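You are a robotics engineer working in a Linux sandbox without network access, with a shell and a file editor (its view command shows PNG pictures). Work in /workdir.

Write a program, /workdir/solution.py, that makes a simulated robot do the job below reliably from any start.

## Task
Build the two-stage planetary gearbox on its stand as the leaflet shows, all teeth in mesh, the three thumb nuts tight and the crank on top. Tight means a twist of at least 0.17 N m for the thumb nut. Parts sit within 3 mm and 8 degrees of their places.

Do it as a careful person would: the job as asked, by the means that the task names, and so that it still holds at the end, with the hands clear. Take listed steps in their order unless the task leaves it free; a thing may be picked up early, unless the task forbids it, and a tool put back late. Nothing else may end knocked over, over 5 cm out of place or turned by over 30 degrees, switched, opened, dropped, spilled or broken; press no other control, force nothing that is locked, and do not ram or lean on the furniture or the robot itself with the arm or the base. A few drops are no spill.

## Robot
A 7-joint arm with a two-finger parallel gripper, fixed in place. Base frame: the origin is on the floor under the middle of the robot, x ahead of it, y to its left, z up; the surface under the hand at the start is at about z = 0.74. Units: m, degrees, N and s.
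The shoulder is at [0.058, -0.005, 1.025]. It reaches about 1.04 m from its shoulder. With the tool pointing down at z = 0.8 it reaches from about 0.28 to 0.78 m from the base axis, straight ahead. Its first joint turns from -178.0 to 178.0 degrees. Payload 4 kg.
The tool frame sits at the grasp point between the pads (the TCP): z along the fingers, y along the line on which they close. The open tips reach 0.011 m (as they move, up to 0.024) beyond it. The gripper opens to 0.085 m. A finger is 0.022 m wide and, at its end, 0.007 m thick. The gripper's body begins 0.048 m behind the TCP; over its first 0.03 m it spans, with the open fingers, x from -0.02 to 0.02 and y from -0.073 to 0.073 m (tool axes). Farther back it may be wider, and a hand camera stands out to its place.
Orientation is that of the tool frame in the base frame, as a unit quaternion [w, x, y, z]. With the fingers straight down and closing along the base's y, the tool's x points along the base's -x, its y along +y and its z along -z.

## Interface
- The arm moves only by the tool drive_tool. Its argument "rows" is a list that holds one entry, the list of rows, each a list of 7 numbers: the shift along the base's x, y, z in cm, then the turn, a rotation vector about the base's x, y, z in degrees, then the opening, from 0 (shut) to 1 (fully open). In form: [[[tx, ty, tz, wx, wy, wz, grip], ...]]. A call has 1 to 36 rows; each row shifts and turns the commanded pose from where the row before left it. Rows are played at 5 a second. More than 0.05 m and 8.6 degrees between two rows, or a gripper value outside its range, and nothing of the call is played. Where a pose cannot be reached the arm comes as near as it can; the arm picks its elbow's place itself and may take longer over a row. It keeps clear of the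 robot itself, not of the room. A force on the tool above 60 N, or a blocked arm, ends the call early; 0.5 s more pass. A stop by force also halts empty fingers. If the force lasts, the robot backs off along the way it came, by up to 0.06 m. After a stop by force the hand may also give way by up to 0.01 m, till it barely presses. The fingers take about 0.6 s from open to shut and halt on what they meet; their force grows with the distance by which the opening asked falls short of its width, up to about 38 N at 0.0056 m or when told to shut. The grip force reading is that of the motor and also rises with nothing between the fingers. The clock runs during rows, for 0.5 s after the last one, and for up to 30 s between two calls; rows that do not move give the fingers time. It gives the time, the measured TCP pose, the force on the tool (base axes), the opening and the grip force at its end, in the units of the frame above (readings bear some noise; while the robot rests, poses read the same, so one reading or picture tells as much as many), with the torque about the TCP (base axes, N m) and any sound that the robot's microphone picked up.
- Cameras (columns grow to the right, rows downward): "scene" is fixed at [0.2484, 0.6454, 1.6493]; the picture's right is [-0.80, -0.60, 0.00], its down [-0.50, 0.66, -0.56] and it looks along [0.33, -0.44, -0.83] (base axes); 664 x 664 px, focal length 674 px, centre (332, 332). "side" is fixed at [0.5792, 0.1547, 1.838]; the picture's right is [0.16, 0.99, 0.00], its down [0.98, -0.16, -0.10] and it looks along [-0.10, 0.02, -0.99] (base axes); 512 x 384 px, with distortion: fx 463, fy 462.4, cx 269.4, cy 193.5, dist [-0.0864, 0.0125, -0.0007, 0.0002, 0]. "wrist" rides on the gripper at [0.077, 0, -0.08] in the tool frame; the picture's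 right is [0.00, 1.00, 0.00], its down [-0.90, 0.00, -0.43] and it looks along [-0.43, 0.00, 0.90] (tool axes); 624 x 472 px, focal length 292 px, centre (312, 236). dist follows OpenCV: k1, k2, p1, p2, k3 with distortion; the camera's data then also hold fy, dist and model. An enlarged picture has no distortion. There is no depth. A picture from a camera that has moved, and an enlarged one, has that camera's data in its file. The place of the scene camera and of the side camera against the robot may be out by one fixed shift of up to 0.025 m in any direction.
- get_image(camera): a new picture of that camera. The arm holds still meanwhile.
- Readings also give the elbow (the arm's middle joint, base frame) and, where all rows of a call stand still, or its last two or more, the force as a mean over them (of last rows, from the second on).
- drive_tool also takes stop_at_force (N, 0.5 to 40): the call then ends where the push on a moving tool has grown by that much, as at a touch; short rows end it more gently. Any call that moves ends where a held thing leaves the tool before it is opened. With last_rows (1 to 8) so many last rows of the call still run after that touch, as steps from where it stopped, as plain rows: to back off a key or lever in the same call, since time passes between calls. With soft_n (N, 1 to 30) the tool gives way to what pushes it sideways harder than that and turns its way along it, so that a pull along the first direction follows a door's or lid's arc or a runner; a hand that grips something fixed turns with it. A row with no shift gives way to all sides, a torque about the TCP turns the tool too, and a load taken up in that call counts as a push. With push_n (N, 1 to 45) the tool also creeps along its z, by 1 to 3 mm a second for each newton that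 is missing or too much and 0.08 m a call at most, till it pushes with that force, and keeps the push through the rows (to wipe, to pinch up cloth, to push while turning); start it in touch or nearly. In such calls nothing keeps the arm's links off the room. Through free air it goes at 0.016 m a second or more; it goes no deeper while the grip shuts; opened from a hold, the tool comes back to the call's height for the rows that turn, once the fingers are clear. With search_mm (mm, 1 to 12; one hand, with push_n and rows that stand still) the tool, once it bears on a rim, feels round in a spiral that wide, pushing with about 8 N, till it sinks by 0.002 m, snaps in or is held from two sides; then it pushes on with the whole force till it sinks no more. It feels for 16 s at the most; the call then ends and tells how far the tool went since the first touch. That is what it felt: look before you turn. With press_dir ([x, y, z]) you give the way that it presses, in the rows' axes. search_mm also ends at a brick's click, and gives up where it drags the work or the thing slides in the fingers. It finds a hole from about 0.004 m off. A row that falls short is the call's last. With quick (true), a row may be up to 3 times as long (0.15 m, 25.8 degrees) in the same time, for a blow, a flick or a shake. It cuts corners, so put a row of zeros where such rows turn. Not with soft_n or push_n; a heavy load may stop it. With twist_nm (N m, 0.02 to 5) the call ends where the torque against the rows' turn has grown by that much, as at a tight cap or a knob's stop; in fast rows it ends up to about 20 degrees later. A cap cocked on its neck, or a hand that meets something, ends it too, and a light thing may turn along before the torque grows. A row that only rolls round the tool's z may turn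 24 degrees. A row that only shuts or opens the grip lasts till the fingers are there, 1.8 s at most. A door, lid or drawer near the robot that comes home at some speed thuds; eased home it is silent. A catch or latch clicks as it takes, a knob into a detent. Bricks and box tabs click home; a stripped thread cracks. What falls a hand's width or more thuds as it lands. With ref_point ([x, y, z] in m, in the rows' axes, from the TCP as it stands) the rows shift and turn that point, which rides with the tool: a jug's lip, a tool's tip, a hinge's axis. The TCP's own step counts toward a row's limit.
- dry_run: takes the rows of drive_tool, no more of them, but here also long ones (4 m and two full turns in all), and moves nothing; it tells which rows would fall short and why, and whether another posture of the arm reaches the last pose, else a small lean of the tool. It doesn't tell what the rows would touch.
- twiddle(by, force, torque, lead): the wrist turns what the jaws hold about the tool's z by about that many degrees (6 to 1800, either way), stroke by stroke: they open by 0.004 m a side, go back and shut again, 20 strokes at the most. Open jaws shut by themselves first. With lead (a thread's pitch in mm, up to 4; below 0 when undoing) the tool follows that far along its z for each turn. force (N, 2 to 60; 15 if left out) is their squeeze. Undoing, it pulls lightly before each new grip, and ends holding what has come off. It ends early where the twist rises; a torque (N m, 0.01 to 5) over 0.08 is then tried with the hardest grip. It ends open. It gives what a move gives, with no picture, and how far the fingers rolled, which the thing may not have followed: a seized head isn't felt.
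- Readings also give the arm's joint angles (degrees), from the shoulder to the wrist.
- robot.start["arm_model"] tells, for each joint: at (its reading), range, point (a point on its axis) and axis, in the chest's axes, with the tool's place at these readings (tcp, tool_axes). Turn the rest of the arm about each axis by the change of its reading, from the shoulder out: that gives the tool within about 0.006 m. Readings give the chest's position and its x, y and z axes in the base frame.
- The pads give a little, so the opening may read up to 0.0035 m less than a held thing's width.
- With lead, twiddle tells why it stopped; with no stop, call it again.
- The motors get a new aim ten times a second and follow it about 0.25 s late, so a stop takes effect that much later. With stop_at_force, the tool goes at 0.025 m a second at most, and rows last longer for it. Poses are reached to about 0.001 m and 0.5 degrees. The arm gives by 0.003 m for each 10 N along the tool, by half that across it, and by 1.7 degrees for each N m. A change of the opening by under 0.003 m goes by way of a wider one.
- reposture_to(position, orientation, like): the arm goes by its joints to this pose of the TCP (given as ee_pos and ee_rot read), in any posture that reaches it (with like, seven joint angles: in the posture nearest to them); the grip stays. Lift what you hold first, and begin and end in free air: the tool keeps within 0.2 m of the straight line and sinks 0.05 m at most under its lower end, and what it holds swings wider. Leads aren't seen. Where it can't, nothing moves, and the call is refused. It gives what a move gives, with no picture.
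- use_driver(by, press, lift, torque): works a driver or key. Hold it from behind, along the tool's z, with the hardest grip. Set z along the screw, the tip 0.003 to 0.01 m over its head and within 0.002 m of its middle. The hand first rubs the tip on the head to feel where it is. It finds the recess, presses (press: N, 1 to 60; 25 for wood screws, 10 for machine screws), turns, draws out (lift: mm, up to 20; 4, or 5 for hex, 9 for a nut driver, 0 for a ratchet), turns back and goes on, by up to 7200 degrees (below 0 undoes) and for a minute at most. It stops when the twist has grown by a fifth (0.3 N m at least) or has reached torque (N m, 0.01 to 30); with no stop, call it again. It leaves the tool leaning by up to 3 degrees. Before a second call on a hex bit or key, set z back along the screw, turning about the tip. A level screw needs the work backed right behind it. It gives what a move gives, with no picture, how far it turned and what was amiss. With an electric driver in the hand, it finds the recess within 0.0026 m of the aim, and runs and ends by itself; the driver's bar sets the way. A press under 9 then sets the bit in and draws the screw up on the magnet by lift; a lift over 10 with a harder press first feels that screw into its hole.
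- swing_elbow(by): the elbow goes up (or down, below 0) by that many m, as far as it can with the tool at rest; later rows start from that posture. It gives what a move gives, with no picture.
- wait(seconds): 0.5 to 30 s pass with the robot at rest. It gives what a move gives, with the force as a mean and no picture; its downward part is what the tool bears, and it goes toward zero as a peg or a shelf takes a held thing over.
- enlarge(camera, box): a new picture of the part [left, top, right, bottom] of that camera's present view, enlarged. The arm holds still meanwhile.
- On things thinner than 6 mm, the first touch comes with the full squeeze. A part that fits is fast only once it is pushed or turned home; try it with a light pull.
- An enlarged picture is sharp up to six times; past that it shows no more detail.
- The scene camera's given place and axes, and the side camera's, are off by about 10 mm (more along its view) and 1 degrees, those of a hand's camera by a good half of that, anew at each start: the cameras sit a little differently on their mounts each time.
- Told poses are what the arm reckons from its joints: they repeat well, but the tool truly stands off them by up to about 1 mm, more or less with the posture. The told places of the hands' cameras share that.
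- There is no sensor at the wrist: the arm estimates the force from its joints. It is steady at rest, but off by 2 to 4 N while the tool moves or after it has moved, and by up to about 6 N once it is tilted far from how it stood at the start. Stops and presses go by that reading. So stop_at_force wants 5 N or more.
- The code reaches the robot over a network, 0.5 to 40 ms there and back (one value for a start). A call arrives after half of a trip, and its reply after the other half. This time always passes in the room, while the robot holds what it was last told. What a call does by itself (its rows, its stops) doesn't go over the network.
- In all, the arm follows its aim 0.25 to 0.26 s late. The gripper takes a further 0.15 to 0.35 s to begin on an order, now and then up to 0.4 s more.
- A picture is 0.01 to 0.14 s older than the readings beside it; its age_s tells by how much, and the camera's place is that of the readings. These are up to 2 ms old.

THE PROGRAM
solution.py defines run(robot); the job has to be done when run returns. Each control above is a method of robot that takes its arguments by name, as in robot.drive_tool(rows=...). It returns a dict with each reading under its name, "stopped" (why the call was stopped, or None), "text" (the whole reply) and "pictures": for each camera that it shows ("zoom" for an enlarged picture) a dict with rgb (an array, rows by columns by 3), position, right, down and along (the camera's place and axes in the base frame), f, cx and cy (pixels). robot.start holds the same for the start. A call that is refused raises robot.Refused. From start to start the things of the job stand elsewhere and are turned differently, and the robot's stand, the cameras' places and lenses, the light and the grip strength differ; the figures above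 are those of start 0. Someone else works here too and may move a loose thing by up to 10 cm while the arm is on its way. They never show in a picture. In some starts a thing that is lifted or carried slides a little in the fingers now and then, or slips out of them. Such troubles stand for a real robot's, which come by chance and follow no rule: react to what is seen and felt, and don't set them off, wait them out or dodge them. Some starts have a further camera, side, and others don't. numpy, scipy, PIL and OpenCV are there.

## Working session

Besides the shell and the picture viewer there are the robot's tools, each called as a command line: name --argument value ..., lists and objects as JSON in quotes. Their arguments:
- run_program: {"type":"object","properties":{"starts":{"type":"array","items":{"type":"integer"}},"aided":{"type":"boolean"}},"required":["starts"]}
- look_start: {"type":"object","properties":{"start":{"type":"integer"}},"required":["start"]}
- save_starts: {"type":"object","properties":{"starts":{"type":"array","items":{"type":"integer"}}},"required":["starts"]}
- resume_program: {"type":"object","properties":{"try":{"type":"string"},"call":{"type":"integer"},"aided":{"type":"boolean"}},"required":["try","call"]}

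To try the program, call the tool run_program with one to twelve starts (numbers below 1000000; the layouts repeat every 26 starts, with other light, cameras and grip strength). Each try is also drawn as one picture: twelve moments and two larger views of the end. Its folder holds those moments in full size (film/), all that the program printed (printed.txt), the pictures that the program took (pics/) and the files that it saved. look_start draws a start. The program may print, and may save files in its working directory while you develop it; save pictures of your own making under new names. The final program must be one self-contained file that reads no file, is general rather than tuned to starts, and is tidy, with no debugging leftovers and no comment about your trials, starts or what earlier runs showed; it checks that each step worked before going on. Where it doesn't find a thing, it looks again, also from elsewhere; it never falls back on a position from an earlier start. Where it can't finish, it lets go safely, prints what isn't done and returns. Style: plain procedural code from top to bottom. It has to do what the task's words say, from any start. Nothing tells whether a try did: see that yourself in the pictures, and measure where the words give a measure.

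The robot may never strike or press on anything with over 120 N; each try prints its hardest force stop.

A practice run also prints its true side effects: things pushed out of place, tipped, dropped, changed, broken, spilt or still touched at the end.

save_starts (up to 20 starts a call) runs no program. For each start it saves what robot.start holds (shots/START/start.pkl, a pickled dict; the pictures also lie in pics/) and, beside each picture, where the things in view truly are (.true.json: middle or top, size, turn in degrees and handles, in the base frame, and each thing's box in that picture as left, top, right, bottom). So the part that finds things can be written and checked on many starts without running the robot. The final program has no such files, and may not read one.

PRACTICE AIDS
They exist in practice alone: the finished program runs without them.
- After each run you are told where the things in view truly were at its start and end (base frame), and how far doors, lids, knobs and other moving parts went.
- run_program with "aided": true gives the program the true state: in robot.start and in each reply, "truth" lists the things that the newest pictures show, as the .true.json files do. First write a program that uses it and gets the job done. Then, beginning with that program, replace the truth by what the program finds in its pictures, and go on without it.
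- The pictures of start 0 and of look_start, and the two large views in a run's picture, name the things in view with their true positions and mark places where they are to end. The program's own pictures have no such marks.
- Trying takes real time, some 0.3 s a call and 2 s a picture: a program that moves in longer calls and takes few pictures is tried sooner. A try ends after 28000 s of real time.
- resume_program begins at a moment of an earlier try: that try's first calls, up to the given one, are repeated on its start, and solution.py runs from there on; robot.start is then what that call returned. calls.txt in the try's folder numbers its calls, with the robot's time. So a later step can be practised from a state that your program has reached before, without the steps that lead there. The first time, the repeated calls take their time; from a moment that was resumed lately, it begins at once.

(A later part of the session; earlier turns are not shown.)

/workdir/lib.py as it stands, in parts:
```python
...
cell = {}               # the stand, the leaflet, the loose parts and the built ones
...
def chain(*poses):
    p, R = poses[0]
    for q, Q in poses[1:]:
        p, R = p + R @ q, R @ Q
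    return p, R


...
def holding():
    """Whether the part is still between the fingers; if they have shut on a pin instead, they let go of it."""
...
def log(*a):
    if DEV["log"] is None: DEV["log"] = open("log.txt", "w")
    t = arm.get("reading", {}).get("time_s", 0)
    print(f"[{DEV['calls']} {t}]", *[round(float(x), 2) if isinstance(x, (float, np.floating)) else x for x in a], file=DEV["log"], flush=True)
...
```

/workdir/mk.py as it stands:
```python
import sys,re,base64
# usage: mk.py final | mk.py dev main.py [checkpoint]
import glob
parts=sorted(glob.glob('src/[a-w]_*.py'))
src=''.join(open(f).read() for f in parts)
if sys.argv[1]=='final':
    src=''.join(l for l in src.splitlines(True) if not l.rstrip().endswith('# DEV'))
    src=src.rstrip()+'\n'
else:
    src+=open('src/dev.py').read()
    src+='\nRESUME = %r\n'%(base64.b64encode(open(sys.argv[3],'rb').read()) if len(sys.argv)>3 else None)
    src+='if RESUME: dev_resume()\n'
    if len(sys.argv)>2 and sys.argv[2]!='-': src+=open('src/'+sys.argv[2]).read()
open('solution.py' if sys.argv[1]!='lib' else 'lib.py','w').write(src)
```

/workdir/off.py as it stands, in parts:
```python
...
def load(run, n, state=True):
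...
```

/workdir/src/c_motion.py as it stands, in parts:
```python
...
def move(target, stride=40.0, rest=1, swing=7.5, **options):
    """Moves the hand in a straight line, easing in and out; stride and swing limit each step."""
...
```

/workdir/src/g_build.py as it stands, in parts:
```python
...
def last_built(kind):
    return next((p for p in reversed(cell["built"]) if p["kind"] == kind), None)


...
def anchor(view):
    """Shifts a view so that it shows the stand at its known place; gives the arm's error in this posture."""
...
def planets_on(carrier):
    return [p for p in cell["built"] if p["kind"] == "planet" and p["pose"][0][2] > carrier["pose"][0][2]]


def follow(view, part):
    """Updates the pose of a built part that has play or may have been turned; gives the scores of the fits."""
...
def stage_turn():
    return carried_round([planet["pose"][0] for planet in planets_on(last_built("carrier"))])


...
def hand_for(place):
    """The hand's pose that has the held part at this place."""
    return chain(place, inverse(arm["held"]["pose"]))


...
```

```bash
cd /workdir && cat src/f_handle.py
```

```text
# ---------------------------------------------------------------- taking parts up

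# For an upright part: the width between the pads, and the height of the finger tips over its underside.
GRIPS = {"planet": (15, 12.5), "sun": (14, 22.8), "spacer": (15, 6), "nut": (24.5, 5),
         "carrier": (14, 1.5), "ring": (14.6, 1.5), "crank": (26, 1.5)}
# For a tumbled part: x, z and width of the round places at which it may be pinched.
WAISTS = {"planet": ((0, 16, 15), (0, 5, 33.3)), "sun": ((0, 25.5, 14), (0, 16, 20), (0, 5, 33.3)),
          "spacer": ((0, 10, 15), (0, 15, 15)), "nut": ((0, 8.5, 24.5),),
          "crank": ((0, 4, 26), (36, 22, 13), (-26, 10, 22))}
# And radius, z and width of the places where it may be pinched by its flat faces, with their spacing in degrees.
FACES = {"planet": (13, 5, 10, 15), "sun": (14, 5, 10, 15), "spacer": (0, 10, 20, 360), "nut": (9.5, 8.5, 10, 15),
         "carrier": (20, 3.75, 7.5, 120), "ring": (52, 4.9, 9.8, 15), "crank": (21, 3.75, 7.5, 360)}
# How far the hand may lean, as a rotation vector in the frame of its heading.
LEAN_RANGE = np.array([[-25, -55, 0], [25, 36, 0]])
APPROACH = 60.0


def grip_places(kind):
    """Where the fingers close on a part that is to be fitted, as poses in its frame."""
    if kind == "carrier":
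        return [chain(pose(yaw=a), pose(24.5, yaw=turn)) for a in STUDS for turn in (0, 180)]
    if kind == "ring":
        return [chain(pose(yaw=a + b), pose(49.7, yaw=turn)) for a in STUDS for b in (-30, 30) for turn in (-90, 90)]
    return [pose(yaw=a) for a in range(0, 360, {"sun": 60, "crank": 180}.get(kind, 15))]


def hand_lean(R):
    return rot_z(-heading(R)) @ lean(R)


def may_lean(R):
    return tipped(R) < 60 and LEAN_RANGE[0, 1] - 0.5 < hand_lean(R)[1] < LEAN_RANGE[1, 1] + 0.5


def usual_grips(part):
    """Grips from above, as (effort, the hand's pose in the part's frame, width); a far part needs a tilted hand."""
    kind = part["kind"]
    gap, height = GRIPS[kind]
    for tilt in (0, 15, 25, 35, 45, 52):
        for place in grip_places(kind):
            for offset in (0, -5, 5, -8, 8) if kind in ("spacer", "nut") and tilt == 0 else (0,):
                corner = pose(offset - 11 * (1 - tilt / 45), 0, height, pitch=-tilt)
                yield tilt + 40 * (tilt > 0) + abs(offset), chain(place, corner, pose(11, 0, finger_tip(gap))), gap


def pinches(kind):
    """All places where a part may be pinched, as (pose with y across the part, width, how far askew)."""
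    radius, level, thickness, spacing = FACES[kind]
    faces = [(chain(pose(yaw=a), (np.array([radius, 0, level]), rotation([turn, 0, 0]))), thickness, 0)
             for a in range(0, 360, spacing) for turn in (-90, 90)]
    waists = [(chain(pose(x, 0, z, yaw), (np.zeros(3), rotation([skew, 0, 0]))), gap, skew)
              for x, z, gap in WAISTS.get(kind, ()) for yaw in range(0, 360, 15) for skew in (0, -20, 20, -40, 40)]
    return faces + (waists or [(shifted(place, 4 * UP), GRIPS[kind][0], 0) for place in grip_places(kind)])


def centred(kind, grip, gap):
    """A skew grip and its width, fitted to the edges that the pads meet; or None if these would slip."""
    points = apply(inverse(grip), models[kind]["cloud"]) + finger_tip(gap) * UP
    near = points[(np.abs(points[:, 0]) < 14) & (points[:, 2] > -3)]
    between = near[(np.abs(near[:, 0]) < 11) & (near[:, 2] > 0)]
    if len(between):
        low, high = between[between[:, 1].argmin()], between[between[:, 1].argmax()]
        span = high[1] - low[1]
        if span > max(8, 0.94 * np.linalg.norm(high - low), np.ptp(near[:, 1]) - 1.5):
            return chain(grip, pose(0, (low[1] + high[1]) / 2, finger_tip(span) - finger_tip(gap))), span
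    return None


def other_grips(part):
    """Grips from any side, easier the more nearly they let the hand stand the part up."""
    kind = part["kind"]
    for (pinch, size, skew), pitch in product(pinches(kind), np.arange(-180, 180, 9)):
        turn = chain(pinch, pose(pitch=pitch))
        for offset, depth in product((0, -7, 7), (0, 2, 5, 9)) if may_lean(part["pose"][1] @ turn[1]) else ():
            grip, gap = chain(turn, pose(offset, 0, finger_tip(size) - depth)), size
            if skew:
                grip, gap = centred(kind, grip, gap) or (None, 0)
            if grip and fits_between(kind, grip, gap):
                held = {"kind": kind, "pose": inverse(grip), "width": gap}
                left = dict(held, pose=chain(standing(held), held["pose"]))
                effort = tipped(left["pose"][1]) + 2 * body(left)[:, 2].min() + abs(offset) + abs(pitch) / 9
                yield effort + 2 * (9 - depth) + 30 * (depth < 2) + 70 * (skew != 0), grip, gap


def fits_between(kind, grip, gap):
    """Whether the rest of a part is clear of the fingers and the palm."""
    x, y, z = (apply(inverse(grip), models[kind]["cloud"]) + finger_tip(gap) * UP).T
    return not ((np.abs(x) < 12) & (z > -1) & ((z > 45) | (np.abs(np.abs(y) - gap / 2 - 10.7) < 10))).any()


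def standing(held):
    """The hand's pose that puts a held part down on the origin, as nearly upright as the hand can lean."""
    R = rotation(np.clip(-lean(held["pose"][1]), *LEAN_RANGE))
    points = body(held) @ R.T
    lowest = min(points[:, 2].min(), (pad_corners(held["width"]) @ R[2]).min() - 1.5)
    return -np.r_[points[:, :2].mean(axis=0), lowest], R


def backed_off(where, distance):
    return chain(where, pose(z=distance))


def lift_height(part):
    """How far to lift a part to have it clear of the pins."""
    points = body(part)
    over_pins = cell["stand"][0][2] + AXLE_TIP + 10 - points[:, 2].min()
    return max(APPROACH, over_pins * on_plate(points).any())


def easiest(part, grips):
    """The plan for the grip that is within reach and has the most room for the least effort; or None."""
    tree, options, best, rise = obstacles(part), [], None, lift_height(part)
    for effort, grip, gap in grips:
        goal = chain(part["pose"], grip)
        if may_lean(goal[1]):
            effort += abs(roll(goal) - present_roll()) / 30 + abs(roll(goal)) / 30 + abs(hand_lean(goal[1])[0])
            effort += 60 * sum(np.linalg.norm(goal[0] - p) + np.linalg.norm(turn_between(goal[1], R)) / 4 < 8
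                               for p, R in cell["blocked"])
            options.append((effort, grip, goal, gap))
    for effort, grip, goal, gap in sorted(options, key=lambda option: option[0]):
        if best and effort > best["cost"]:
            break
        if (any(p[2] < ground_level(p) + 0.8 for p in apply(goal, pad_corners(gap)))
                or clearance(tree, [goal], gap + 4) < -1
                or not all(usable(p) for p in (goal, backed_off(goal, APPROACH), shifted(goal, rise * UP)))):
            continue
        track = [backed_off(goal, d) for d in (0, 7, 15, 25, 40, APPROACH)] + [shifted(goal, d * UP) for d in (20, 50)]
        for spare, risk in ((10, 0), (6, 4), (4, 20)):
            room = clearance(tree, track, gap + spare)
            cost = effort + risk + 3 * max(0, 7 - room) + 10 * max(0, 3 - room) + 80 * max(0, 0.5 - room)
            if room > -1 and (not best or cost < best["cost"]):
                best = {"part": part, "grip": grip, "width": gap, "spare": spare, "cost": cost}
                best["room"] = room  # DEV
    return best


def plan_grip(part):
    return easiest(part, usual_grips(part)) or easiest(part, other_grips(part))


def miss(part):
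    """Notes that a part isn't where it was last known to be."""
    forget(part)
    cell["missing"] = part


def holding():
    """Whether the part is still between the fingers; if they have shut on a pin instead, they let go of it."""
    if arm["held"] and width() < min(8.5, arm["held"]["width"] - 2.5):
        log("LOST", arm["held"]["kind"], width(), apply(inverse(cell["stand"]), in_hand()[0]["pose"][0]))  # DEV
        miss(in_hand()[0])
        if width() > 2:
            let_go(2, APPROACH * UP)
        arm["held"] = None
    return arm["held"] is not None


def let_go(spare, shift):
    """Opens the fingers by so much and draws them away."""
    set_fingers(max(arm["held"]["width"], width()) + spare)
    arm["held"] = None
    slide(shift)


def lift(height):
    """Lifts the held part, or leaves it where it is if it is caught on something."""
    level = hand()[0][2] + height
    stopped = slide(height * UP, 6 if on_plate(hand()[0]) else 12) or ""
    if holding() and ("blocked" in stopped or "force" in stopped):
        log("CAUGHT", arm["held"]["kind"], stopped)  # DEV
        miss(in_hand()[0])
        let_go(6, (level - hand()[0][2]) * UP)


def close_up(part):
    """Corrects a loose part's pose by a close look; tells whether it is about where it was thought to be."""
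    kind, before = part["kind"], part["pose"]
    view = look(body(part).mean(axis=0), 2 * models[kind]["span"] + 36)
    swing = 12 if tipped(before[1]) < 10 else 0
    score, seen = locate(view, kind, before, 8, swing, fixed_things(), (5, 5, 0.15, 0.05, 0.05, 10 if swing else 1))
    dev_fit("close", view, kind, seen, score, fixed_things())  # DEV
    log("   moved", seen[0] - before[0])  # DEV
    if score < 0.55:
        miss(part)
        return False
    part["pose"] = hexagon_checked([view], seen) if kind == "sun" and swing else seen
    return np.linalg.norm(seen[0] - before[0]) < 5 and np.linalg.norm(turn_between(part["pose"][1], before[1])) < 15


def pick(plan):
    """Takes a close look at a part, lowers the open fingers around it, grips it and lifts it."""
    part, gap = plan["part"], plan["width"]
    arm["opening"] = (gap + plan["spare"]) / 85
    if travel(backed_off(chain(part["pose"], plan["grip"]), APPROACH)):
        cell["blocked"].append(chain(part["pose"], plan["grip"]))
        return
    if not close_up(part):
        return
    goal = chain(part["pose"], plan["grip"])
    x, _, z = apply(inverse(goal), body(part)).T
    stopped = move(backed_off(goal, z[np.abs(x) < 20].max() + finger_tip(gap) + 8), 15)
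    if stopped or move(goal, 4, rest=0, stop_at_force=8):
        cell["blocked"].append(goal)
    else:
        log("   at grip", apply(inverse(goal), hand()[0]), turn_between(goal[1], hand()[1]))  # DEV
        where = chain(inverse(hand()), part["pose"])
        where[0][1] = inverse(plan["grip"])[0][1]
        set_fingers(0)
        log("   gripped", width(), arm["reading"]["contact_force"])  # DEV
        if max(5, gap - 12) < width() < gap + 3:
            forget(part)
            arm["held"] = {"kind": part["kind"], "pose": where, "width": gap}
            dev_picked()  # DEV
            lift(lift_height(part))
            return
        cell["blocked"].append(goal)
        set_fingers(gap + plan["spare"])
    move(backed_off(goal, APPROACH), 15)
    miss(part)


def strays():
    """The parts that lie loose on the stand."""
    return [part for part in cell["loose"] if on_plate(body(part)).any()]


def shut_in(part):
    """Whether a part has fallen in under the top of the part fitted last, and that one can be taken off."""
    last = cell["built"][-1] if cell["built"] else None
    return (last is not None and last["kind"] != "nut" and body(part)[:, 2].min() < body(last)[:, 2].max()
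            and np.linalg.norm((part["pose"][0] - cell["stand"][0])[:2]) < STUD_CIRCLE)


def precedence(plan):
    """Of several parts the uppermost comes first, then one that has tumbled, then the easiest."""
    layer = round((body(plan["part"])[:, 2].min() - table_level()) / 6)
    return -layer, tipped(plan["part"]["pose"][1]) < 5, plan["cost"]


def take(kind):
    """Picks up the easiest part of a kind; but first what lies loose on the stand, or what shuts it in there."""
    parts = strays() or [part for part in cell["loose"] if part["kind"] == kind]
    plans = [plan for plan in map(plan_grip, parts) if plan]
    if plans:
        plan = min(plans, key=precedence)
        log("PICK", plan["part"]["kind"], apply(inverse(cell["stand"]), plan["part"]["pose"][0]), "tipped", round(tipped(plan["part"]["pose"][1])), "hand", hand_lean(plan["part"]["pose"][1] @ plan["grip"][1])[:2].round(), "width", plan["width"], "room", plan["room"], "cost", plan["cost"])  # DEV
        pick(plan)
    elif any(map(shut_in, parts)):
        log("TAKE OFF", cell["built"][-1]["kind"])  # DEV
        cell["loose"].append(cell["built"].pop())
    else:
        log("NO PLAN", kind, len(parts))  # DEV
        miss(parts[0] if parts else {"kind": kind, "pose": cell["stand"]})


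def measure_held(view):
    """Finds how the part sits between the fingers now: as it was gripped, unless it shows to have slid."""
    kind, before = arm["held"]["kind"], arm["held"]["pose"]
    views = [seen_from(hand(), view)]
    pads = 3 - finger_tip(width())
    swing = {"planet": 15, "nut": 13, "crank": 15}.get(kind, 0)
    turns = [spun(before, a) for a in spread(swing, 45 / models[kind]["span"])]
    near = rank_poses(views, kind, turns, shift_grid(0.4, 3, 1.6), 0.4)[0]
    tips = [chain(pose(z=pads, pitch=a), pose(z=-pads), (before[0], R)) for a in spread(24, 4) for R in (before[1], near[1])]
    far = rank_poses(views, kind, tips, shift_grid(0.8, 10, 1, 8), 0.8)[0]
    score, seen = max((refine(views, kind, guess, (5, 2, 5, 2, 5, 5), 1.2) for guess in (near, far)),
                      key=lambda fit: fit[0])
    log("   free", score, seen[0] - before[0], turn_between(before[1], seen[1]))  # DEV
    if abs(seen[0][2] - before[0][2]) < 1.5 and tipped(before[1].T @ seen[1]) < (5 if kind == "nut" else 2.5):
        score, seen = refine(views, kind, near, (1, 1, 0.15, 0.5, 0.5, 3), 0.8)
    dev_fit("held", views[0], kind, seen, score)  # DEV
    log("   in hand", seen[0] - before[0], turn_between(before[1], seen[1]))  # DEV
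    if score > 0.5:
        arm["held"]["pose"] = seen


def sits_well():
    """Whether the held part is upright, at the right height and, if it is a nut, in the middle."""
    kind, where = arm["held"]["kind"], arm["held"]["pose"]
    gap, height = GRIPS[kind]
    tips = apply(inverse(where), [0, 0, -finger_tip(gap)])
    return (tipped(where[1]) < 3 and -1.5 < tips[2] - height < 3 and -5 < width() - gap < 3
            and (kind != "nut" or np.hypot(*tips[:2]) < 2))


def best_goal(goals, rise, tree):
    """Of hand poses to come down to, the one that is easy to reach and has most room: (cost, room, index)."""
    options = []
    for index, goal in enumerate(goals):
        if usable(goal, 5) and usable(shifted(goal, rise * UP), 5):
            room = clearance(tree, [shifted(goal, d * UP) for d in np.arange(0, rise, 8)], arm["held"]["width"] + 6)
            effort = abs(roll(goal) - present_roll()) / 60 + abs(roll(goal)) / 60
            options.append((effort + 4 * max(0, 8 - room), room, index))
    return min(options, default=(np.inf, -np.inf, 0))


def free_places(kind, near):
    """Points of the table, nearest first, where a part has room and the upright hand reaches it."""
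    tree, size = obstacles(), max(models[kind]["span"], models[kind]["height"])
    x, y = (g.ravel() for g in np.meshgrid(np.arange(-240, 80, 15.0), np.arange(-480, 480, 15.0)))
    points = apply(cell["stand"], np.c_[x, y, np.full(len(x), TABLE)])
    room = tree.query(points + 10 * UP)[0] - size
    ranked = [(np.linalg.norm(p - near) + 15 * max(0, 35 - r), *p) for p, r in zip(points, room)
              if r > 8 and not on_plate(p) and cv2.pointPolygonTest(cell["field"], (p[0], p[1]), True) > size / 2
              and in_reach(pose(*(p + (APPROACH + 50) * UP)), 45)]
    return np.array(sorted(ranked)).reshape(-1, 4)[:, 1:]


def set_aside():
    """Stands the held part on a free place of the table, or lays it there if the hand can't turn it so far."""
    kind, near = arm["held"]["kind"], hand()[0]
    for near in free_places(kind, near)[:1]:
        look_over(near)
    if not holding():
        return
    tree = obstacles()
    for point in free_places(kind, near)[:80]:
        frames = [pose(*point, yaw) for yaw in range(0, 360, 20)]
        _, room, index = best_goal([chain(frame, standing(arm["held"])) for frame in frames], APPROACH, tree)
        if room > 7:
            break
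    else:
        return
    log("ASIDE", apply(inverse(cell["stand"]), point), "hand", lean(standing(arm["held"])[1])[:2].round())  # DEV
    if travel(shifted(chain(frames[index], standing(arm["held"])), 30 * UP)) or not holding():
        return
    measure_held(look(body(in_hand()[0]).mean(axis=0), 2 * models[kind]["span"] + 30))
    goal = chain(frames[index], standing(arm["held"]))
    if holding() and not move(shifted(goal, 9 * UP), 12, rest=0):
        move(shifted(goal, -0.5 * UP), 2, rest=0, stop_at_force=6)
    if holding():
        part = in_hand()[0]
        if tipped(part["pose"][1]) < 5 and arm["held"]["width"] == GRIPS[kind][0]:
            cell["loose"].append({"kind": kind, "pose": pose(*part["pose"][0][:2], point[2], heading(part["pose"][1]))})
            let_go(6, APPROACH * UP)
        else:
            miss(part)
            let_go(22, APPROACH * unit(UP + goal[1][:, 2]))
```

```bash
cd /workdir && cat src/g_build.py src/w_run.py src/dev.py
```

```text
# ---------------------------------------------------------------- building

NUT_TRAVEL = 7.0        # from the start of the thread to the ring
NUT_TORQUE = 0.3        # N m: well over what is asked, as the wrist's estimate is rough


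def leaflet_steps():
    """Each part in the leaflet's order: its place in the stand frame, the tip it goes over and its symmetry."""
    def step(kind, radius, angle, z, yaw, tip, period):
        return {"kind": kind, "tip": tip, "period": period, "place": pose(*(rot_z(angle)[:2, 0] * radius), z, yaw)}

    steps = []
    for carrier, ring, sun in ((0, 8, 7.5), (29.6, 37.8, 37.6)):
        steps.append(step("carrier", 0, 0, carrier, 60, AXLE_TIP, 120))
        steps.append(step("ring", 0, 0, ring, 0, STUD_TIP, 120))
        steps += [step("planet", PIN_CIRCLE, a + 60, carrier + 7.5, 15, carrier + PIN_TIP, 30) for a in STUDS]
        steps.append(step("sun", 0, 0, sun, 0, AXLE_TIP, 60))
        steps += [step("nut" if carrier else "spacer", STUD_CIRCLE, a, ring + 9.8, 0, STUD_TIP, 15) for a in STUDS]
    return steps + [step("crank", 0, 0, 59.8, -90, AXLE_TIP, 360)]


def nearest_first(steps):
    """Like parts go on in any order: of those that are due, puts first the one whose place is nearest."""
    first = len(cell["built"])
    due = slice(first, first + sum(step["kind"] == steps[first]["kind"] for step in steps[first:first + 3]))
    steps[due] = sorted(steps[due], key=lambda step: np.linalg.norm(chain(cell["stand"], step["place"])[0] - hand()[0]))


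def last_built(kind):
    return next((p for p in reversed(cell["built"]) if p["kind"] == kind), None)


def turned_by(part):
    """How far a built part is turned from the leaflet's picture."""
    step = part["step"]
    return wrap(heading(part["pose"][1]) - heading(cell["stand"][1] @ step["place"][1]), step["period"])


def in_the_way(where):
    """The things on the stand or over it that may hide the one with this pose."""
    return [p for p in fixed_things() + cell["loose"] + in_hand() if p["pose"] is not where and on_plate(p["pose"][0])]


def anchor(view):
    """Shifts a view so that it shows the stand at its known place; gives the arm's error in this posture."""
    others = in_the_way(cell["stand"])
    score, seen = locate(view, "stand", cell["stand"], 2.5, 0, others, (2, 2, 0.5, 0.02, 0.02, 0.1))
    dev_fit("base", view, "stand", seen, score, others)  # DEV
    error = seen[0] - cell["stand"][0] if score > 0.6 else np.zeros(3)
    log("   stand off", error)  # DEV
    view["pose"] = shifted(view["pose"], -error)
    return error


def planets_on(carrier):
    return [p for p in cell["built"] if p["kind"] == "planet" and p["pose"][0][2] > carrier["pose"][0][2]]


def follow(view, part):
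    """Updates the pose of a built part that has play or may have been turned; gives the scores of the fits."""
    kind, others, scores = part["kind"], in_the_way(part["pose"]), []
    guess = (np.r_[cell["stand"][0][:2], part["pose"][0][2]], part["pose"][1]) if kind == "carrier" else part["pose"]
    if len(visible_edges(view, models[kind], guess, others)[0]) < 100:
        return []
    for radius, swing, least in ((1.2, 4, 0.65), (4 if kind == "planet" else 1.2, 60, 0.72)):
        score, seen = locate(view, kind, guess, radius, swing, others, (1, 1, 0.15, 0.3, 0.3, 3))
        dev_fit("follow", view, kind, seen, score, others)  # DEV
        scores.append(score)
        if score > least:
            for planet in planets_on(part) if kind == "carrier" else ():
                planet["pose"][0][:2] = chain(seen, inverse(part["pose"]), planet["pose"])[0][:2]
            part["pose"] = hexagon_checked([view], seen) if kind == "sun" else seen
            break
    return scores


def follow_stage(view):
    """Updates the poses of the uppermost carrier and its planets; False if they show to be gone."""
    carrier = last_built("carrier")
    return max((score for part in [carrier] + planets_on(carrier) for score in follow(view, part)), default=1) > 0.45


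def carried_round(points):
    """How far planets or their pins stand round the axle from where the leaflet shows them."""
    return np.mean([wrap(bearing(point) - 60, 120) for point in apply(inverse(cell["stand"]), points)])


def stage_turn():
    return carried_round([planet["pose"][0] for planet in planets_on(last_built("carrier"))])


def unseat(part):
    """Notes that a built part has left its place, so that all fitted after it has to come off again."""
    log("UNSEAT", part["kind"])  # DEV
    while cell["built"][-1] is not part:
        cell["loose"].append(cell["built"].pop())
    miss(cell["built"].pop())


def seat(step):
    """Where a part has to go as things stand now, and by how much it has to be turned to mesh."""
    place, kind, phase = chain(cell["stand"], step["place"]), step["kind"], 0.0
    carrier, sun = last_built("carrier"), last_built("sun")
    if kind == "planet":
        pins = apply(carrier["pose"], [(*rot_z(a)[:2, 0] * PIN_CIRCLE, PIN_TIP - 4) for a in STUDS])
        for planet in planets_on(carrier):
            pins = np.delete(pins, np.linalg.norm(pins - planet["pose"][0], axis=1).argmin(), axis=0)
        place[0][:2] = pins[np.linalg.norm(pins - place[0], axis=1).argmin(), :2]
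        phase = wrap(-2 * carried_round([place[0]]), 30)
    elif kind == "sun":
        phase = wrap(4 * stage_turn(), 180)
    elif kind in ("carrier", "crank") and sun:
        phase = turned_by(sun)
    return place, phase


def hand_for(place):
    """The hand's pose that has the held part at this place."""
    return chain(place, inverse(arm["held"]["pose"]))


def thread_on(step):
    """Lowers the held part over its pin and onto its place; a nut only as far as its thread."""
    kind = step["kind"]
    place, phase = seat(step)
    entry = step["tip"] - step["place"][0][2]
    depth, force = (NUT_TRAVEL - 1, 6) if kind == "nut" else (0, 12)
    above = max(AXLE_TIP + 14 - step["place"][0][2], entry + 25)
    turns = np.arange(0, 360, step["period"])
    _, room, index = best_goal([hand_for(turned(place, a + phase / 2)) for a in turns], above, obstacles())
    goal = hand_for(turned(place, turns[index]))
    log("PLACE", kind, "room", room, "roll", roll(goal), "heading", wrap(heading(goal[1]) - heading(cell["stand"][1])))  # DEV
    if np.isinf(room) or travel(shifted(goal, above * UP)):
        return False
    for x, y, twist in ((0, 0, 0), (0, 0, 0), (1, 0, 9), (-0.5, 0.9, -9), (-0.5, -0.9, 15)):
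        if holding() and abs(hand()[0][2] - goal[0][2] - entry - 25) > 3:
            move(shifted(goal, (entry + 25) * UP), 12)
        if not holding():
            return False
        view = look(place[0] + (entry + 15) * UP, 170 if kind == "ring" else 120)
        measure_held(view)
        if not (holding() and sits_well()):
            break
        error = anchor(view)
        if kind in ("planet", "sun") and not follow_stage(view):
            unseat(last_built("carrier"))
            break
        place, phase = seat(step)
        place = turned(shifted(place, error + [x, y, 0]), turns[index])
        phase += twist if kind != "ring" else 0
        goal = hand_for(turned(place, phase))
        move(shifted(goal, (entry + 3) * UP), 12)
        log("   above", hand()[0] - goal[0], turn_between(goal[1], hand()[1]), "phase", phase, arm["reading"]["contact_force"])  # DEV
        if holding() and not move(shifted(goal, (entry - 5) * UP), 2, rest=0, stop_at_force=force):
            move(shifted(goal, depth * UP), 1 if kind == "nut" else 3, rest=0, stop_at_force=force)
        log("   down", hand()[0] - goal[0], turn_between(goal[1], hand()[1]), arm["reading"]["contact_force"], arm["reading"]["ft_torque"])  # DEV
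        if holding() and hand()[0][2] - goal[0][2] < depth + 2.5:
            if kind in ("sun", "carrier", "crank") and abs(phase) > 1.5:
                move(hand_for(place), rest=0, swing=3, twist_nm=0.3)
            return holding()
    lift(goal[0][2] + above - hand()[0][2])
    return False


def look_at_seat(part):
    """Finds at what height a part sits on its pin; gives the view and the arm's error, or None if it isn't there."""
    kind, others = part["kind"], in_the_way(part["pose"])
    level = chain(cell["stand"], part["step"]["place"])[0][2]
    view = look(part["pose"][0] + 8 * UP, {"ring": 170, "nut": 100}.get(kind, 120))
    error = anchor(view)
    guess = pose(*part["pose"][0][:2], level + 9, heading(part["pose"][1]))
    guesses = [turned(guess, a) for a in spread({"nut": 12, "planet": 15, "spacer": 0, "ring": 0}.get(kind, 6), 3)]
    found = rank_poses([view], kind, guesses, shift_grid(0.6, 1.2, 1.2, 11), 0.6, others)[0]
    score, seen = refine([view], kind, found, (1, 1, 2, 0.5, 0.5, 5), 1.0, others)
    dev_fit("built", view, kind, seen, score, others)  # DEV
    log("SEATED", kind, score, apply(inverse(cell["stand"]), seen[0]) - part["step"]["place"][0], "lean", tipped(seen[1]))  # DEV
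    if score < 0.6:
        return None
    part["pose"] = seen
    return view, error


def over_seat(part):
    return part["pose"][0][2] - chain(cell["stand"], part["step"]["place"])[0][2]


def seated(part):
    """Whether a part is down on its pin and turned as the leaflet shows; for a sun, also its planets."""
    kind, step = part["kind"], part["step"]
    return (np.linalg.norm((part["pose"][0] - seat(step)[0][0])[:2]) < 3 and tipped(part["pose"][1]) < 8
            and -3 < over_seat(part) < (NUT_TRAVEL + 8 if kind == "nut" else 3)
            and (kind in ("planet", "spacer", "nut") or abs(turned_by(part)) < 7)
            and (kind != "sun" or abs(stage_turn()) < 3.7))


def around_nut(part, error):
    """The hand's pose with the fingers around a nut on its stud, and room for the wrist to turn either way."""
    stud = chain(cell["stand"], part["step"]["place"])[0] + error
    gap, height = GRIPS["nut"]
    turn = np.clip(present_roll(), -90, 90) - present_roll()
    return pose(*(stud + (over_seat(part) + height + finger_tip(gap)) * UP), heading(hand()[1]) + turn)


def reach_nut(part):
    """Looks how far down its stud a nut is, and puts the open fingers around it; tells whether it is there."""
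    goal = around_nut(part, np.zeros(3))
    if np.linalg.norm((hand()[0] - goal[0])[:2]) > 4 or width() < 30:
        slide(max(0, goal[0][2] + 35 - hand()[0][2]) * UP)
        arm["opening"] = 40 / 85
        travel(shifted(goal, 35 * UP))
    seen = look_at_seat(part)
    if seen:
        move(around_nut(part, seen[1]), 5, stop_at_force=12)
    return bool(seen)


def screw_down(part):
    """Turns a nut down its stud until the twist rises or no thread is left; tells whether it is down."""
    if not (arm["held"] or reach_nut(part)):
        return False
    arm["held"] = None
    for _ in range(10):
        # With a pitch of 1 mm, the last run is longer than the thread that is left.
        left = over_seat(part)
        last = left < 1.7
        angle = float(np.clip(360 * (left + 0.3 if last else left - 1), 250, 1800))
        stopped = call("twiddle", by=angle, lead=1.0, torque=NUT_TORQUE, force=20)["stopped"]
        arm.update(aim=hand(), opening=width() / 85)
        if not reach_nut(part):
            return False
        if (last or stopped) and over_seat(part) < 2.5:
            return True
    return False


def tighten(part):
    """Turns a nut on with the hardest grip, until the twist is reached or the pads slip and it turns no more."""
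    slips = 0
    for _ in range(15):
        before, start = heading(part["pose"][1]), arm["aim"]
        set_fingers(0)
        # A nut that follows ends with its knurl half a ridge on from where it was.
        stopped = move(turned(start, -2.5 * SYMMETRY["nut"]), rest=0, swing=3, twist_nm=NUT_TORQUE + 0.1)
        log("   stroke", arm["reading"]["ft_torque"], stopped, width(), arm["reading"]["gripper_force"])  # DEV
        set_fingers(40)
        move(start)
        if not reach_nut(part):
            return False
        log("   nut turned", wrap(heading(part["pose"][1]) - before, SYMMETRY["nut"]))  # DEV
        slips += abs(wrap(heading(part["pose"][1]) - before, SYMMETRY["nut"])) < 6
        if slips == 5 or "torque" in (stopped or ""):
            return over_seat(part) < 2.5
    return False


def finish(part):
    """Lets go of a part on its pin, or screws it down, and looks whether it sits."""
    kind, step, held = part["kind"], part["step"], arm["held"]
    clear = max(45, AXLE_TIP + 12 - step["place"][0][2] - GRIPS[kind][1])
    if kind == "nut":
        tight = screw_down(part) and tighten(part)
        slide(clear * UP)
        if not tight:
            miss(part)
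        return tight
    if held:
        let_go(6, clear * UP)
    else:
        travel(viewpoint(part["pose"][0], 200, None, (0, 10, 20), 25) or hand())
    seen = look_at_seat(part)
    if seen:
        follow(seen[0], part)
        if kind in ("planet", "sun"):
            follow_stage(seen[0])
        log("   turned", turned_by(part), "stage", stage_turn() if kind == "sun" else None)  # DEV
    elif held:
        miss(part)
    return bool(seen) and seated(part)


def find_again(step):
    """Searches for the missing part; tells whether it turned up."""
    kind, near, cell["missing"] = cell["missing"]["kind"], cell["missing"]["pose"][0], None
    due = kind == step["kind"] and on_plate(near)
    found = search(kind, near, [shifted(turned(*seat(step)), h * UP) for h in (0, 9)] if due else [])
    if not found and on_plate(near) and count(kind) < NEEDED[kind]:
        # It may lie deep in the gearbox, where a faint match tells what to take off for a better look.
        examine(kind, cell["stand"][0] + 15 * UP, [], 0.28)
    return found


def install(steps):
    """Does whatever comes next until one part more than now sits in its place; tells whether it does."""
    wanted, vain_searches = len(cell["built"]) + 1, 0
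    for _ in range(70):
        if holding():
            nearest_first(steps)
        step, part = steps[len(cell["built"])], None
        if holding():
            if arm["held"]["kind"] == step["kind"] and not strays() and sits_well() and thread_on(step):
                part = dict(in_hand()[0], step=step)
                cell["loose"].append(part)
            elif holding():
                set_aside()
        elif cell["missing"]:
            if vain_searches > 2:
                return False
            vain_searches += not find_again(step)
            for found in strays():
                if found["kind"] == step["kind"] and seated(dict(found, step=step)):
                    part, found["step"] = found, step
        else:
            take(step["kind"])
        if part and finish(part):
            forget(part)
            part["pose"][0][2] -= over_seat(part)
            cell["built"].append(part)
            if len(cell["built"]) == wanted:
                return True
    return False


# ---------------------------------------------------------------- the job

def prepare():
    """Finds the stand, the leaflet and the parts."""
    if not (find_stand() and (calibrate() or calibrate())):
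        return False
    find_leaflet()
    survey()
    log("survey", {k: count(k) for k in NEEDED})  # DEV
    corners = apply(cell["stand"], [(x, y, 0) for x in (-90, 90) for y in (-105, 105)])
    places = [*corners, *(part["pose"][0] for part in cell["loose"])]
    cell["field"] = cv2.convexHull(np.float32(places)[:, :2].copy())
    dev_checkpoint("survey")  # DEV
    return True


def withdraw():
    """Puts down what the hand still holds, and takes the hand clear of the work."""
    for _ in range(3):
        if holding():
            set_aside()
    travel(chain(cell["stand"], pose(-120, 0, 220, -90)))


def run(robot):
    models.update({kind: make_model(solids) for kind, solids in shapes().items()})
    cell.update(loose=[], built=[], blocked=[], missing=None)
    start_arm(robot)
    steps = leaflet_steps()
    if prepare():
        for _ in steps:
            if not install(steps):
                break
            dev_checkpoint(cell["built"][-1]["kind"])  # DEV
            if len(cell["built"]) == len(steps): break  # DEV
        withdraw()
    left = [step["kind"] for step in steps[len(cell["built"]):]]
    print("Not done: " + ", ".join(left) if left else "The gearbox is built.")

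import os, pickle, sys, time, traceback, base64
np.set_printoptions(precision=2, suppress=True, linewidth=220)
DEV = {"calls": 0, "views": 0, "log": None, "t0": time.time()}
def log(*a):
    if DEV["log"] is None: DEV["log"] = open("log.txt", "w")
    t = arm.get("reading", {}).get("time_s", 0)
    print(f"[{DEV['calls']} {t}]", *[round(float(x), 2) if isinstance(x, (float, np.floating)) else x for x in a], file=DEV["log"], flush=True)
def dev_call(control, arguments, reply):
    DEV["calls"] += 1
    extra = [l for l in reply["text"].split("\n") if l.split(":")[0] not in ("time_s", "ee_pos", "ee_rot", "contact_force", "ft_torque", "width", "gripper_force", "joint angles", "elbow", "chest position", "chest axes", "joints allow a turn about the tool's z of") and not l.startswith("mean force")]
    if control not in ("enlarge", "get_image") and (reply["stopped"] or extra):
        log("   !", control, {k: v for k, v in arguments.items() if k != "rows"}, " | ".join(extra)[:400], reply.get("ee_pos"), reply.get("contact_force"), reply.get("width"))
    if "ee_pos" in reply:
        with open("trace.txt", "a") as f: print(DEV["calls"], control, reply["time_s"], reply["ee_pos"], reply["ee_rot"], reply["contact_force"], reply["ft_torque"], reply["width"], reply["joint angles"], file=f)
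def dev_view(view, picture):
    DEV["views"] += 1; view["n"] = DEV["calls"]
    pickle.dump({"pic": {k: v for k, v in picture.items() if k != "rgb"}, "arm": {k: (v if k != "lens" else {"f": v["f"], "centre": v["centre"]}) for k, v in arm.items() if k not in ("robot", "reading")},
                 "reading": {k: v for k, v in arm["reading"].items() if k != "pictures"}, "cell": cell}, open(f"v{DEV['calls']:04d}.pkl", "wb"))
def draw(view, items):
    im = np.ascontiguousarray(np.clip(view["rgb"], 0, 255).astype(np.uint8)[:, :, ::-1])
    for kind, where, others in items:
        pts, _ = visible_edges(view, models[kind], where, others)
        for u in project(view, apply(where, pts)): cv2.circle(im, tuple(int(v) for v in u * 16), 8, (0, 255, 0), -1, cv2.LINE_AA, 4)
    return im
def dev_examine(views, kind, point, seeds):
    pickle.dump({"views": [v["n"] for v in views], "kind": kind, "point": point, "seeds": list(seeds), "cell": cell}, open(f"ex{DEV['calls']:04d}.pkl", "wb"))
def dev_fit(tag, view, kind, where, score, others=(), quiet=False, silent=False):
    if quiet and score < 0.5: return
    im = draw(view, [(kind, where, others)])
    cv2.putText(im, f"{view.get('n')} {tag} {kind} {score:.2f}", (5, 18), 0, 0.6, (255, 0, 255), 2)
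    DEV["fits"] = DEV.get("fits", 0) + 1
    cv2.imwrite(f"f{view.get('n', 0):04d}_{DEV['fits']}_{tag}_{kind}.jpg", im, [1, 85])
    if not silent: log("  fit", tag, kind, score, where[0], "yaw", heading(where[1]), "lean", lean(where[1])[:2])
def dev_checkpoint(tag):
    pickle.dump({"arm": {k: v for k, v in arm.items() if k not in ("robot", "reading", "lens")}, "lens": {"f": arm["lens"]["f"], "centre": arm["lens"]["centre"]}, "cell": cell, "calls": DEV["calls"]}, open(f"ck{DEV['calls']:04d}.pkl", "wb"))
    log("CHECKPOINT", tag, "real", round(time.time() - DEV["t0"]), "cpu", round(time.process_time()))
def dev_restore(robot, blob):
    d = pickle.loads(base64.b64decode(blob))
    arm.update(d["arm"], robot=robot, reading=robot.start, lens=dict(d["lens"], rgb=np.zeros((472, 624, 3), np.float32)))
    cell.update(d["cell"]); DEV["calls"] = d["calls"]

DROP = {"chance": 0.0, "armed": None, "rng": None, "count": 0, "most": 99, "radius": 150, "share": 0.75}
def dev_picked():
    if DROP["rng"] is None: DROP["rng"] = np.random.default_rng(int(abs(cell["stand"][0][1]) * 1000) + DEV["calls"])
    r = DROP["rng"]
    DROP["armed"] = None
    if DROP["count"] < DROP["most"] and not on_plate(hand()[0]) and r.random() < DROP["chance"]:
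        DROP["armed"] = ("radius", r.uniform(5, DROP["radius"])) if r.random() < DROP["share"] else ("rows", int(r.integers(3, 14)))
_call = call
def call(control, **arguments):
    if DROP["armed"] and control == "drive_tool" and arm["held"]:
        rows = arguments["rows"][0]; p = in_hand()[0]["pose"][0].copy(); mode, value = DROP["armed"]
        for k, row in enumerate(rows):
            p += np.array(row[:3]) * 10
            if mode == "rows": value -= 1; DROP["armed"] = (mode, value)
            if (mode == "rows" and value <= 0) or (mode == "radius" and np.linalg.norm((p - cell["stand"][0])[:2]) < value):
                DROP["armed"] = None; DROP["count"] += 1
                wide = (arm["held"]["width"] + 5) / 85
                log("INJECT", arm["held"]["kind"], mode, apply(inverse(cell["stand"]), p))
                _call(control, rows=[rows[:k + 1] + [[0] * 6 + [wide]] * 4 + [[0] * 7] * 4])
                return dict(arm["reading"], stopped="dev drop")
        arm_rows = rows
    return _call(control, **arguments)
_run = run
def run(robot):
    try: _run(robot)
    except Exception:
        log(traceback.format_exc()); print(traceback.format_exc()[-500:])
def dev_resume():
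    global start_arm, prepare
    start_arm = lambda robot: dev_restore(robot, RESUME)
    prepare = lambda: True
```

```bash
cd /workdir && cat tmp/t_stage.py && cat off.py && cat ev.py && grep -n "SEATED sun\|turned\|above.*phase" runs/027_start293/log.txt | tail -30
```

```text
import sys; sys.path.insert(0,'.')
from off import *
import time
for run in sys.argv[1:]:
    L=[l.split() for l in open(run+'/log.txt')]
    out=[]
    for t in L:
        if t[2:5] in (['fit','held','sun'],['fit','built','sun']):
            n=int(t[0][1:])
            view=load(run,n)
            if np.linalg.norm((hand()[0]-cell['stand'][0])[:2])>30: continue
            anchor(view)
            before=stage_turn()
            car=last_built('carrier'); t0=time.time()
            sc=[follow(view,p) for p in [car]+planets_on(car)]
            out.append(f"{t[3][0]} {before:+.1f}>{stage_turn():+.1f} "+','.join('%d'%(100*s[-1]) if s else '-' for s in sc))
    print(run[5:].replace('_start','/'),' | '.join(out))
# offline helpers
from lib import *
import lib, glob, json
from PIL import Image
models.update({kind: make_model(solids) for kind, solids in shapes().items()})
lib.log = lambda *a: print(*[round(float(x), 2) if isinstance(x, (float, np.floating)) else x for x in a]) if lib.VERBOSE else None
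lib.VERBOSE = False
_fit = lib.dev_fit
lib.dev_fit = lambda *a, **k: None
_idx = {}
def load(run, n, state=True):
    d = pickle.load(open(f'{run}/v{n:04d}.pkl', 'rb'))
    if run not in _idx:
        _idx[run] = [(f, json.load(open(f))) for f in sorted(glob.glob(f'{run}/pics/*.json')) if 'true' not in f]
    p = d['pic']
    def dist(j):
        j = j[1]
        return np.abs(np.array(j['position']) - p['position']).sum() * 100 + abs(j['f'] - p['f']) / 100 + abs(j['cx'] - p['cx']) / 100 + abs(j['cy'] - p['cy']) / 100 + abs(j.get('time_s', d['reading']['time_s']) - d['reading']['time_s'])
    f = min(_idx[run], key=dist)[0]
    pic = dict(p, rgb=np.array(Image.open(f[:-5] + '.png').convert('RGB')))
    arm.clear(); arm.update(d['arm'], reading=d['reading']); arm['lens'] = dict(arm['lens'], rgb=np.zeros((472, 624, 3), np.float32))
    if state: cell.clear(); cell.update(d['cell'])
    view = make_view(pic); view['told'] = view['pose']; view['pose'] = chain(view['told'], arm['mount'])
    view['fingers'] = finger_depths(view, width()); view['n'] = n; view['file'] = f[:-5] + '.png'
    return view
def views(run):
    return [int(f[-8:-4]) for f in sorted(glob.glob(f'{run}/v*.pkl'))]
NAMES = {'planet gear': 'planet', 'sun gear': 'sun', 'planet carrier': 'carrier', 'ring gear': 'ring', 'spacer': 'spacer', 'crank': 'crank'}
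def truth(s):
    return [(NAMES[t['name']], np.array(t['centre']) * 1000, t['yaw']) for t in json.load(open(f'shots/{s % 26}/pics/000_scene.true.json'))['things'] if t['name'] in NAMES]
import sys,re
# one line of events per run
for run in sys.argv[1:]:
    out=[]
    if not __import__('os').path.exists(run+'/log.txt'): print(run,'no log'); continue
    for l in open(run+'/log.txt'):
        t=l.split()
        if len(t)<3: continue
        if t[2]=='INJECT': out.append('\n  INJ '+t[3]+'@'+t[0][1:])
        elif t[2]=='LOST' and not (out and 'INJ' in out[-1]): out.append('\n  LOST '+t[3]+'@'+t[0][1:])
        elif t[2]=='STRAY':
            p=re.search(r'\[([^\[\]]*)\] tipped',l)[1].split()
            out.append(f"({float(p[0]):.0f},{float(p[1]):.0f},{float(p[2]):.0f} t{float(t[-1]):.0f})" if float(t[4])>0.55 else '-')
        elif t[2]=='NO': out.append('NOPLAN')
        elif t[2]=='TAKE': out.append('OFF:'+t[4])
        elif t[2]=='ASIDE': out.append('A')
        elif t[2]=='PICK': out.append('p')
        elif t[2]=='POSTURE' and t[3]=='to': out.append('POST')
        elif t[2]=='CHECKPOINT': out.append('|')
        elif 'Error' in l: out.append(l)
    s=' '.join(out); s=re.sub(r'(- ){4,}',lambda m:f'-x{len(m[0])//2} ',s); s=re.sub(r'(p \| ?)+','. ',s)
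    print(run,s)
471:[364 606.0]    turned -5.92
488:[373 625.2]    above [-0.7  -0.05 35.02] [ 0.1   0.19 -0.07] phase 20.38 [-0.3, 0.8, 0.3]
498:[378 634.2]    above [-0.19 -0.35 35.46] [-0.02 -0.36  0.26] phase 20.38 [1.0, 0.2, 1.1]
508:[383 643.4]    above [-0.54  0.56 35.46] [ 0.04  0.12 -0.11] phase 29.38 [1.1, -0.5, -0.2]
518:[388 652.6]    above [ 0.15 -0.19 35.13] [-0.01 -0.04  0.09] phase 11.38 [0.8, -0.1, 1.4]
528:[393 662.1]    above [ 0.13  0.29 35.01] [-0.05 -0.05 -0.34] phase 35.38 [0.5, 1.4, 1.1]
582:[425 743.5]    above [ 0.08 -0.04 36.04] [ 0.14  0.18 -0.38] phase 20.38 [0.0, 0.4, 0.5]
592:[430 752.6]    above [-0.34 -0.17 34.92] [-0.14 -0.01 -0.18] phase 20.38 [0.1, 0.0, 0.8]
597:[436 761.8] SEATED sun 0.88 [-0.33 -0.14  0.72] lean 0.11
599:[436 761.8]    turned 1.74
615:[446 779.4]    above [ 0.35  0.07 16.23] [-0.22  0.04  0.25] phase 0.0 [-0.3, 1.9, 1.1]
637:[463 992.9]    nut turned -6.66
643:[469 1006.7]    nut turned -2.0
649:[475 1020.5]    nut turned -1.75
655:[481 1034.5]    nut turned -1.37
661:[487 1047.7]    nut turned -1.29
667:[493 1061.1]    nut turned -1.08
683:[503 1075.8]    above [-0.02 -0.22 16.4 ] [-0.1  -0.1  -0.06] phase 0.0 [0.5, -0.2, 0.0]
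705:[520 1270.8]    nut turned -4.35
711:[526 1284.6]    nut turned -1.67
717:[532 1298.5]    nut turned -1.48
723:[538 1311.8]    nut turned -1.38
729:[544 1325.9]    nut turned -1.45
745:[556 1344.8]    above [ 0.01  0.01 16.3 ] [0.28 0.02 0.09] phase 0.0 [0.9, 0.7, -0.3]
772:[576 1554.0]    nut turned -2.02
778:[582 1568.7]    nut turned -1.82
784:[588 1582.6]    nut turned -1.51
791:[594 1592.8]    nut turned -0.57
806:[607 1614.6]    above [-0.5   0.23 12.96] [ 0.06 -0.02 -0.08] phase 1.74 [-0.1, -0.2, -1.0]
813:[613 1621.0]    turned 0.36
```

```bash
cd /workdir && export OMP_NUM_THREADS=1 OPENBLAS_NUM_THREADS=1 && cp -r src tmp/src_028 && python3 - <<'E'
import re
s=open('src/g_build.py').read()
s=s.replace("""                move(hand_for(place), rest=0, swing=3, twist_nm=0.3)
            return holding()""","""                move(hand_for(place), rest=0, swing=3, twist_nm=0.3)
                # Turning the part back takes the gears under it to where the leaflet shows them.
                for part in [last_built("carrier")] + planets_on(last_built("carrier")):
                    part["pose"] = chain(cell["stand"], part["step"]["place"])
            return holding()""")
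s=s.replace("(4 if kind == \"planet\" else 1.2, 60, 0.72)","(5 if kind == \"planet\" else 1.2, 60, 0.72)")
open('src/g_build.py','w').write(s)
E
python3 mk.py lib && cat > tmp/t_stage2.py <<'E'
import sys; sys.path.insert(0,'.')
from off import *
for run in sys.argv[1:]:
    L=[l.split() for l in open(run+'/log.txt')]
    out=[]
    for t in L:
        if t[2:5] in (['fit','built','sun'],):
            n=int(t[0][1:])
            view=load(run,n)
            anchor(view)
            car=last_built('carrier')
            before=stage_turn()
            for part in [car]+planets_on(car): part["pose"] = chain(cell["stand"], part["step"]["place"])
            sc=[follow(view,p) for p in [car]+planets_on(car)]
            out.append(f"{t[3][0]} {before:+.1f}>{stage_turn():+.1f} "+','.join('/'.join('%d'%(100*x) for x in s) if s else '-' for s in sc))
    print(run[5:].replace('_start','/'),' | '.join(out))
E
python3 tmp/t_stage2.py runs/027_*
```

```text
027/156 b +1.7>+0.9 93,74,87,79 | b -1.1>-0.2 84,76,86,73
027/194 b -0.3>-0.4 90,81,89,85 | b +0.3>+0.6 82,90,90,84
027/214 b +0.2>+0.2 95,82,86,84 | b +0.2>+0.5 81,82,83,83
027/236 b +0.4>+0.6 99,83,85,96 | b -0.2>-0.1 80,94,82,91
027/243 b -0.7>-0.7 85,73,80,80 | b -0.4>-0.2 82,75,74,84
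027/292 b +0.6>+0.4 97,88,89,84 | b -0.5>-0.5 96,79,83,84
027/293 b +0.2>+0.0 97,86,89,84 | b +5.6>-4.3 72,56/85,66,92
027/296 b +0.1>+0.5 84,79,80,74 | b -0.2>+0.2 85,78,83,76
027/341 b +1.7>+1.0 97,78,80,78 | b +2.2>+0.4 87,75,76,81
027/342 b -1.4>-0.4 95,85,90,87 | b +0.4>+0.3 96,86,86,85
027/344 b +0.8>+0.4 89,92,88,82 | b +0.6>+0.2 95,84,80,83
027/365 b -0.8>-0.9 90,79,87,82 | b -0.0>-0.1 85,85,82,88
```

```bash
cd /workdir && python3 mk.py dev - && python3 -c "import ast;ast.parse(open('solution.py').read())"
```

```text
(no output)
```

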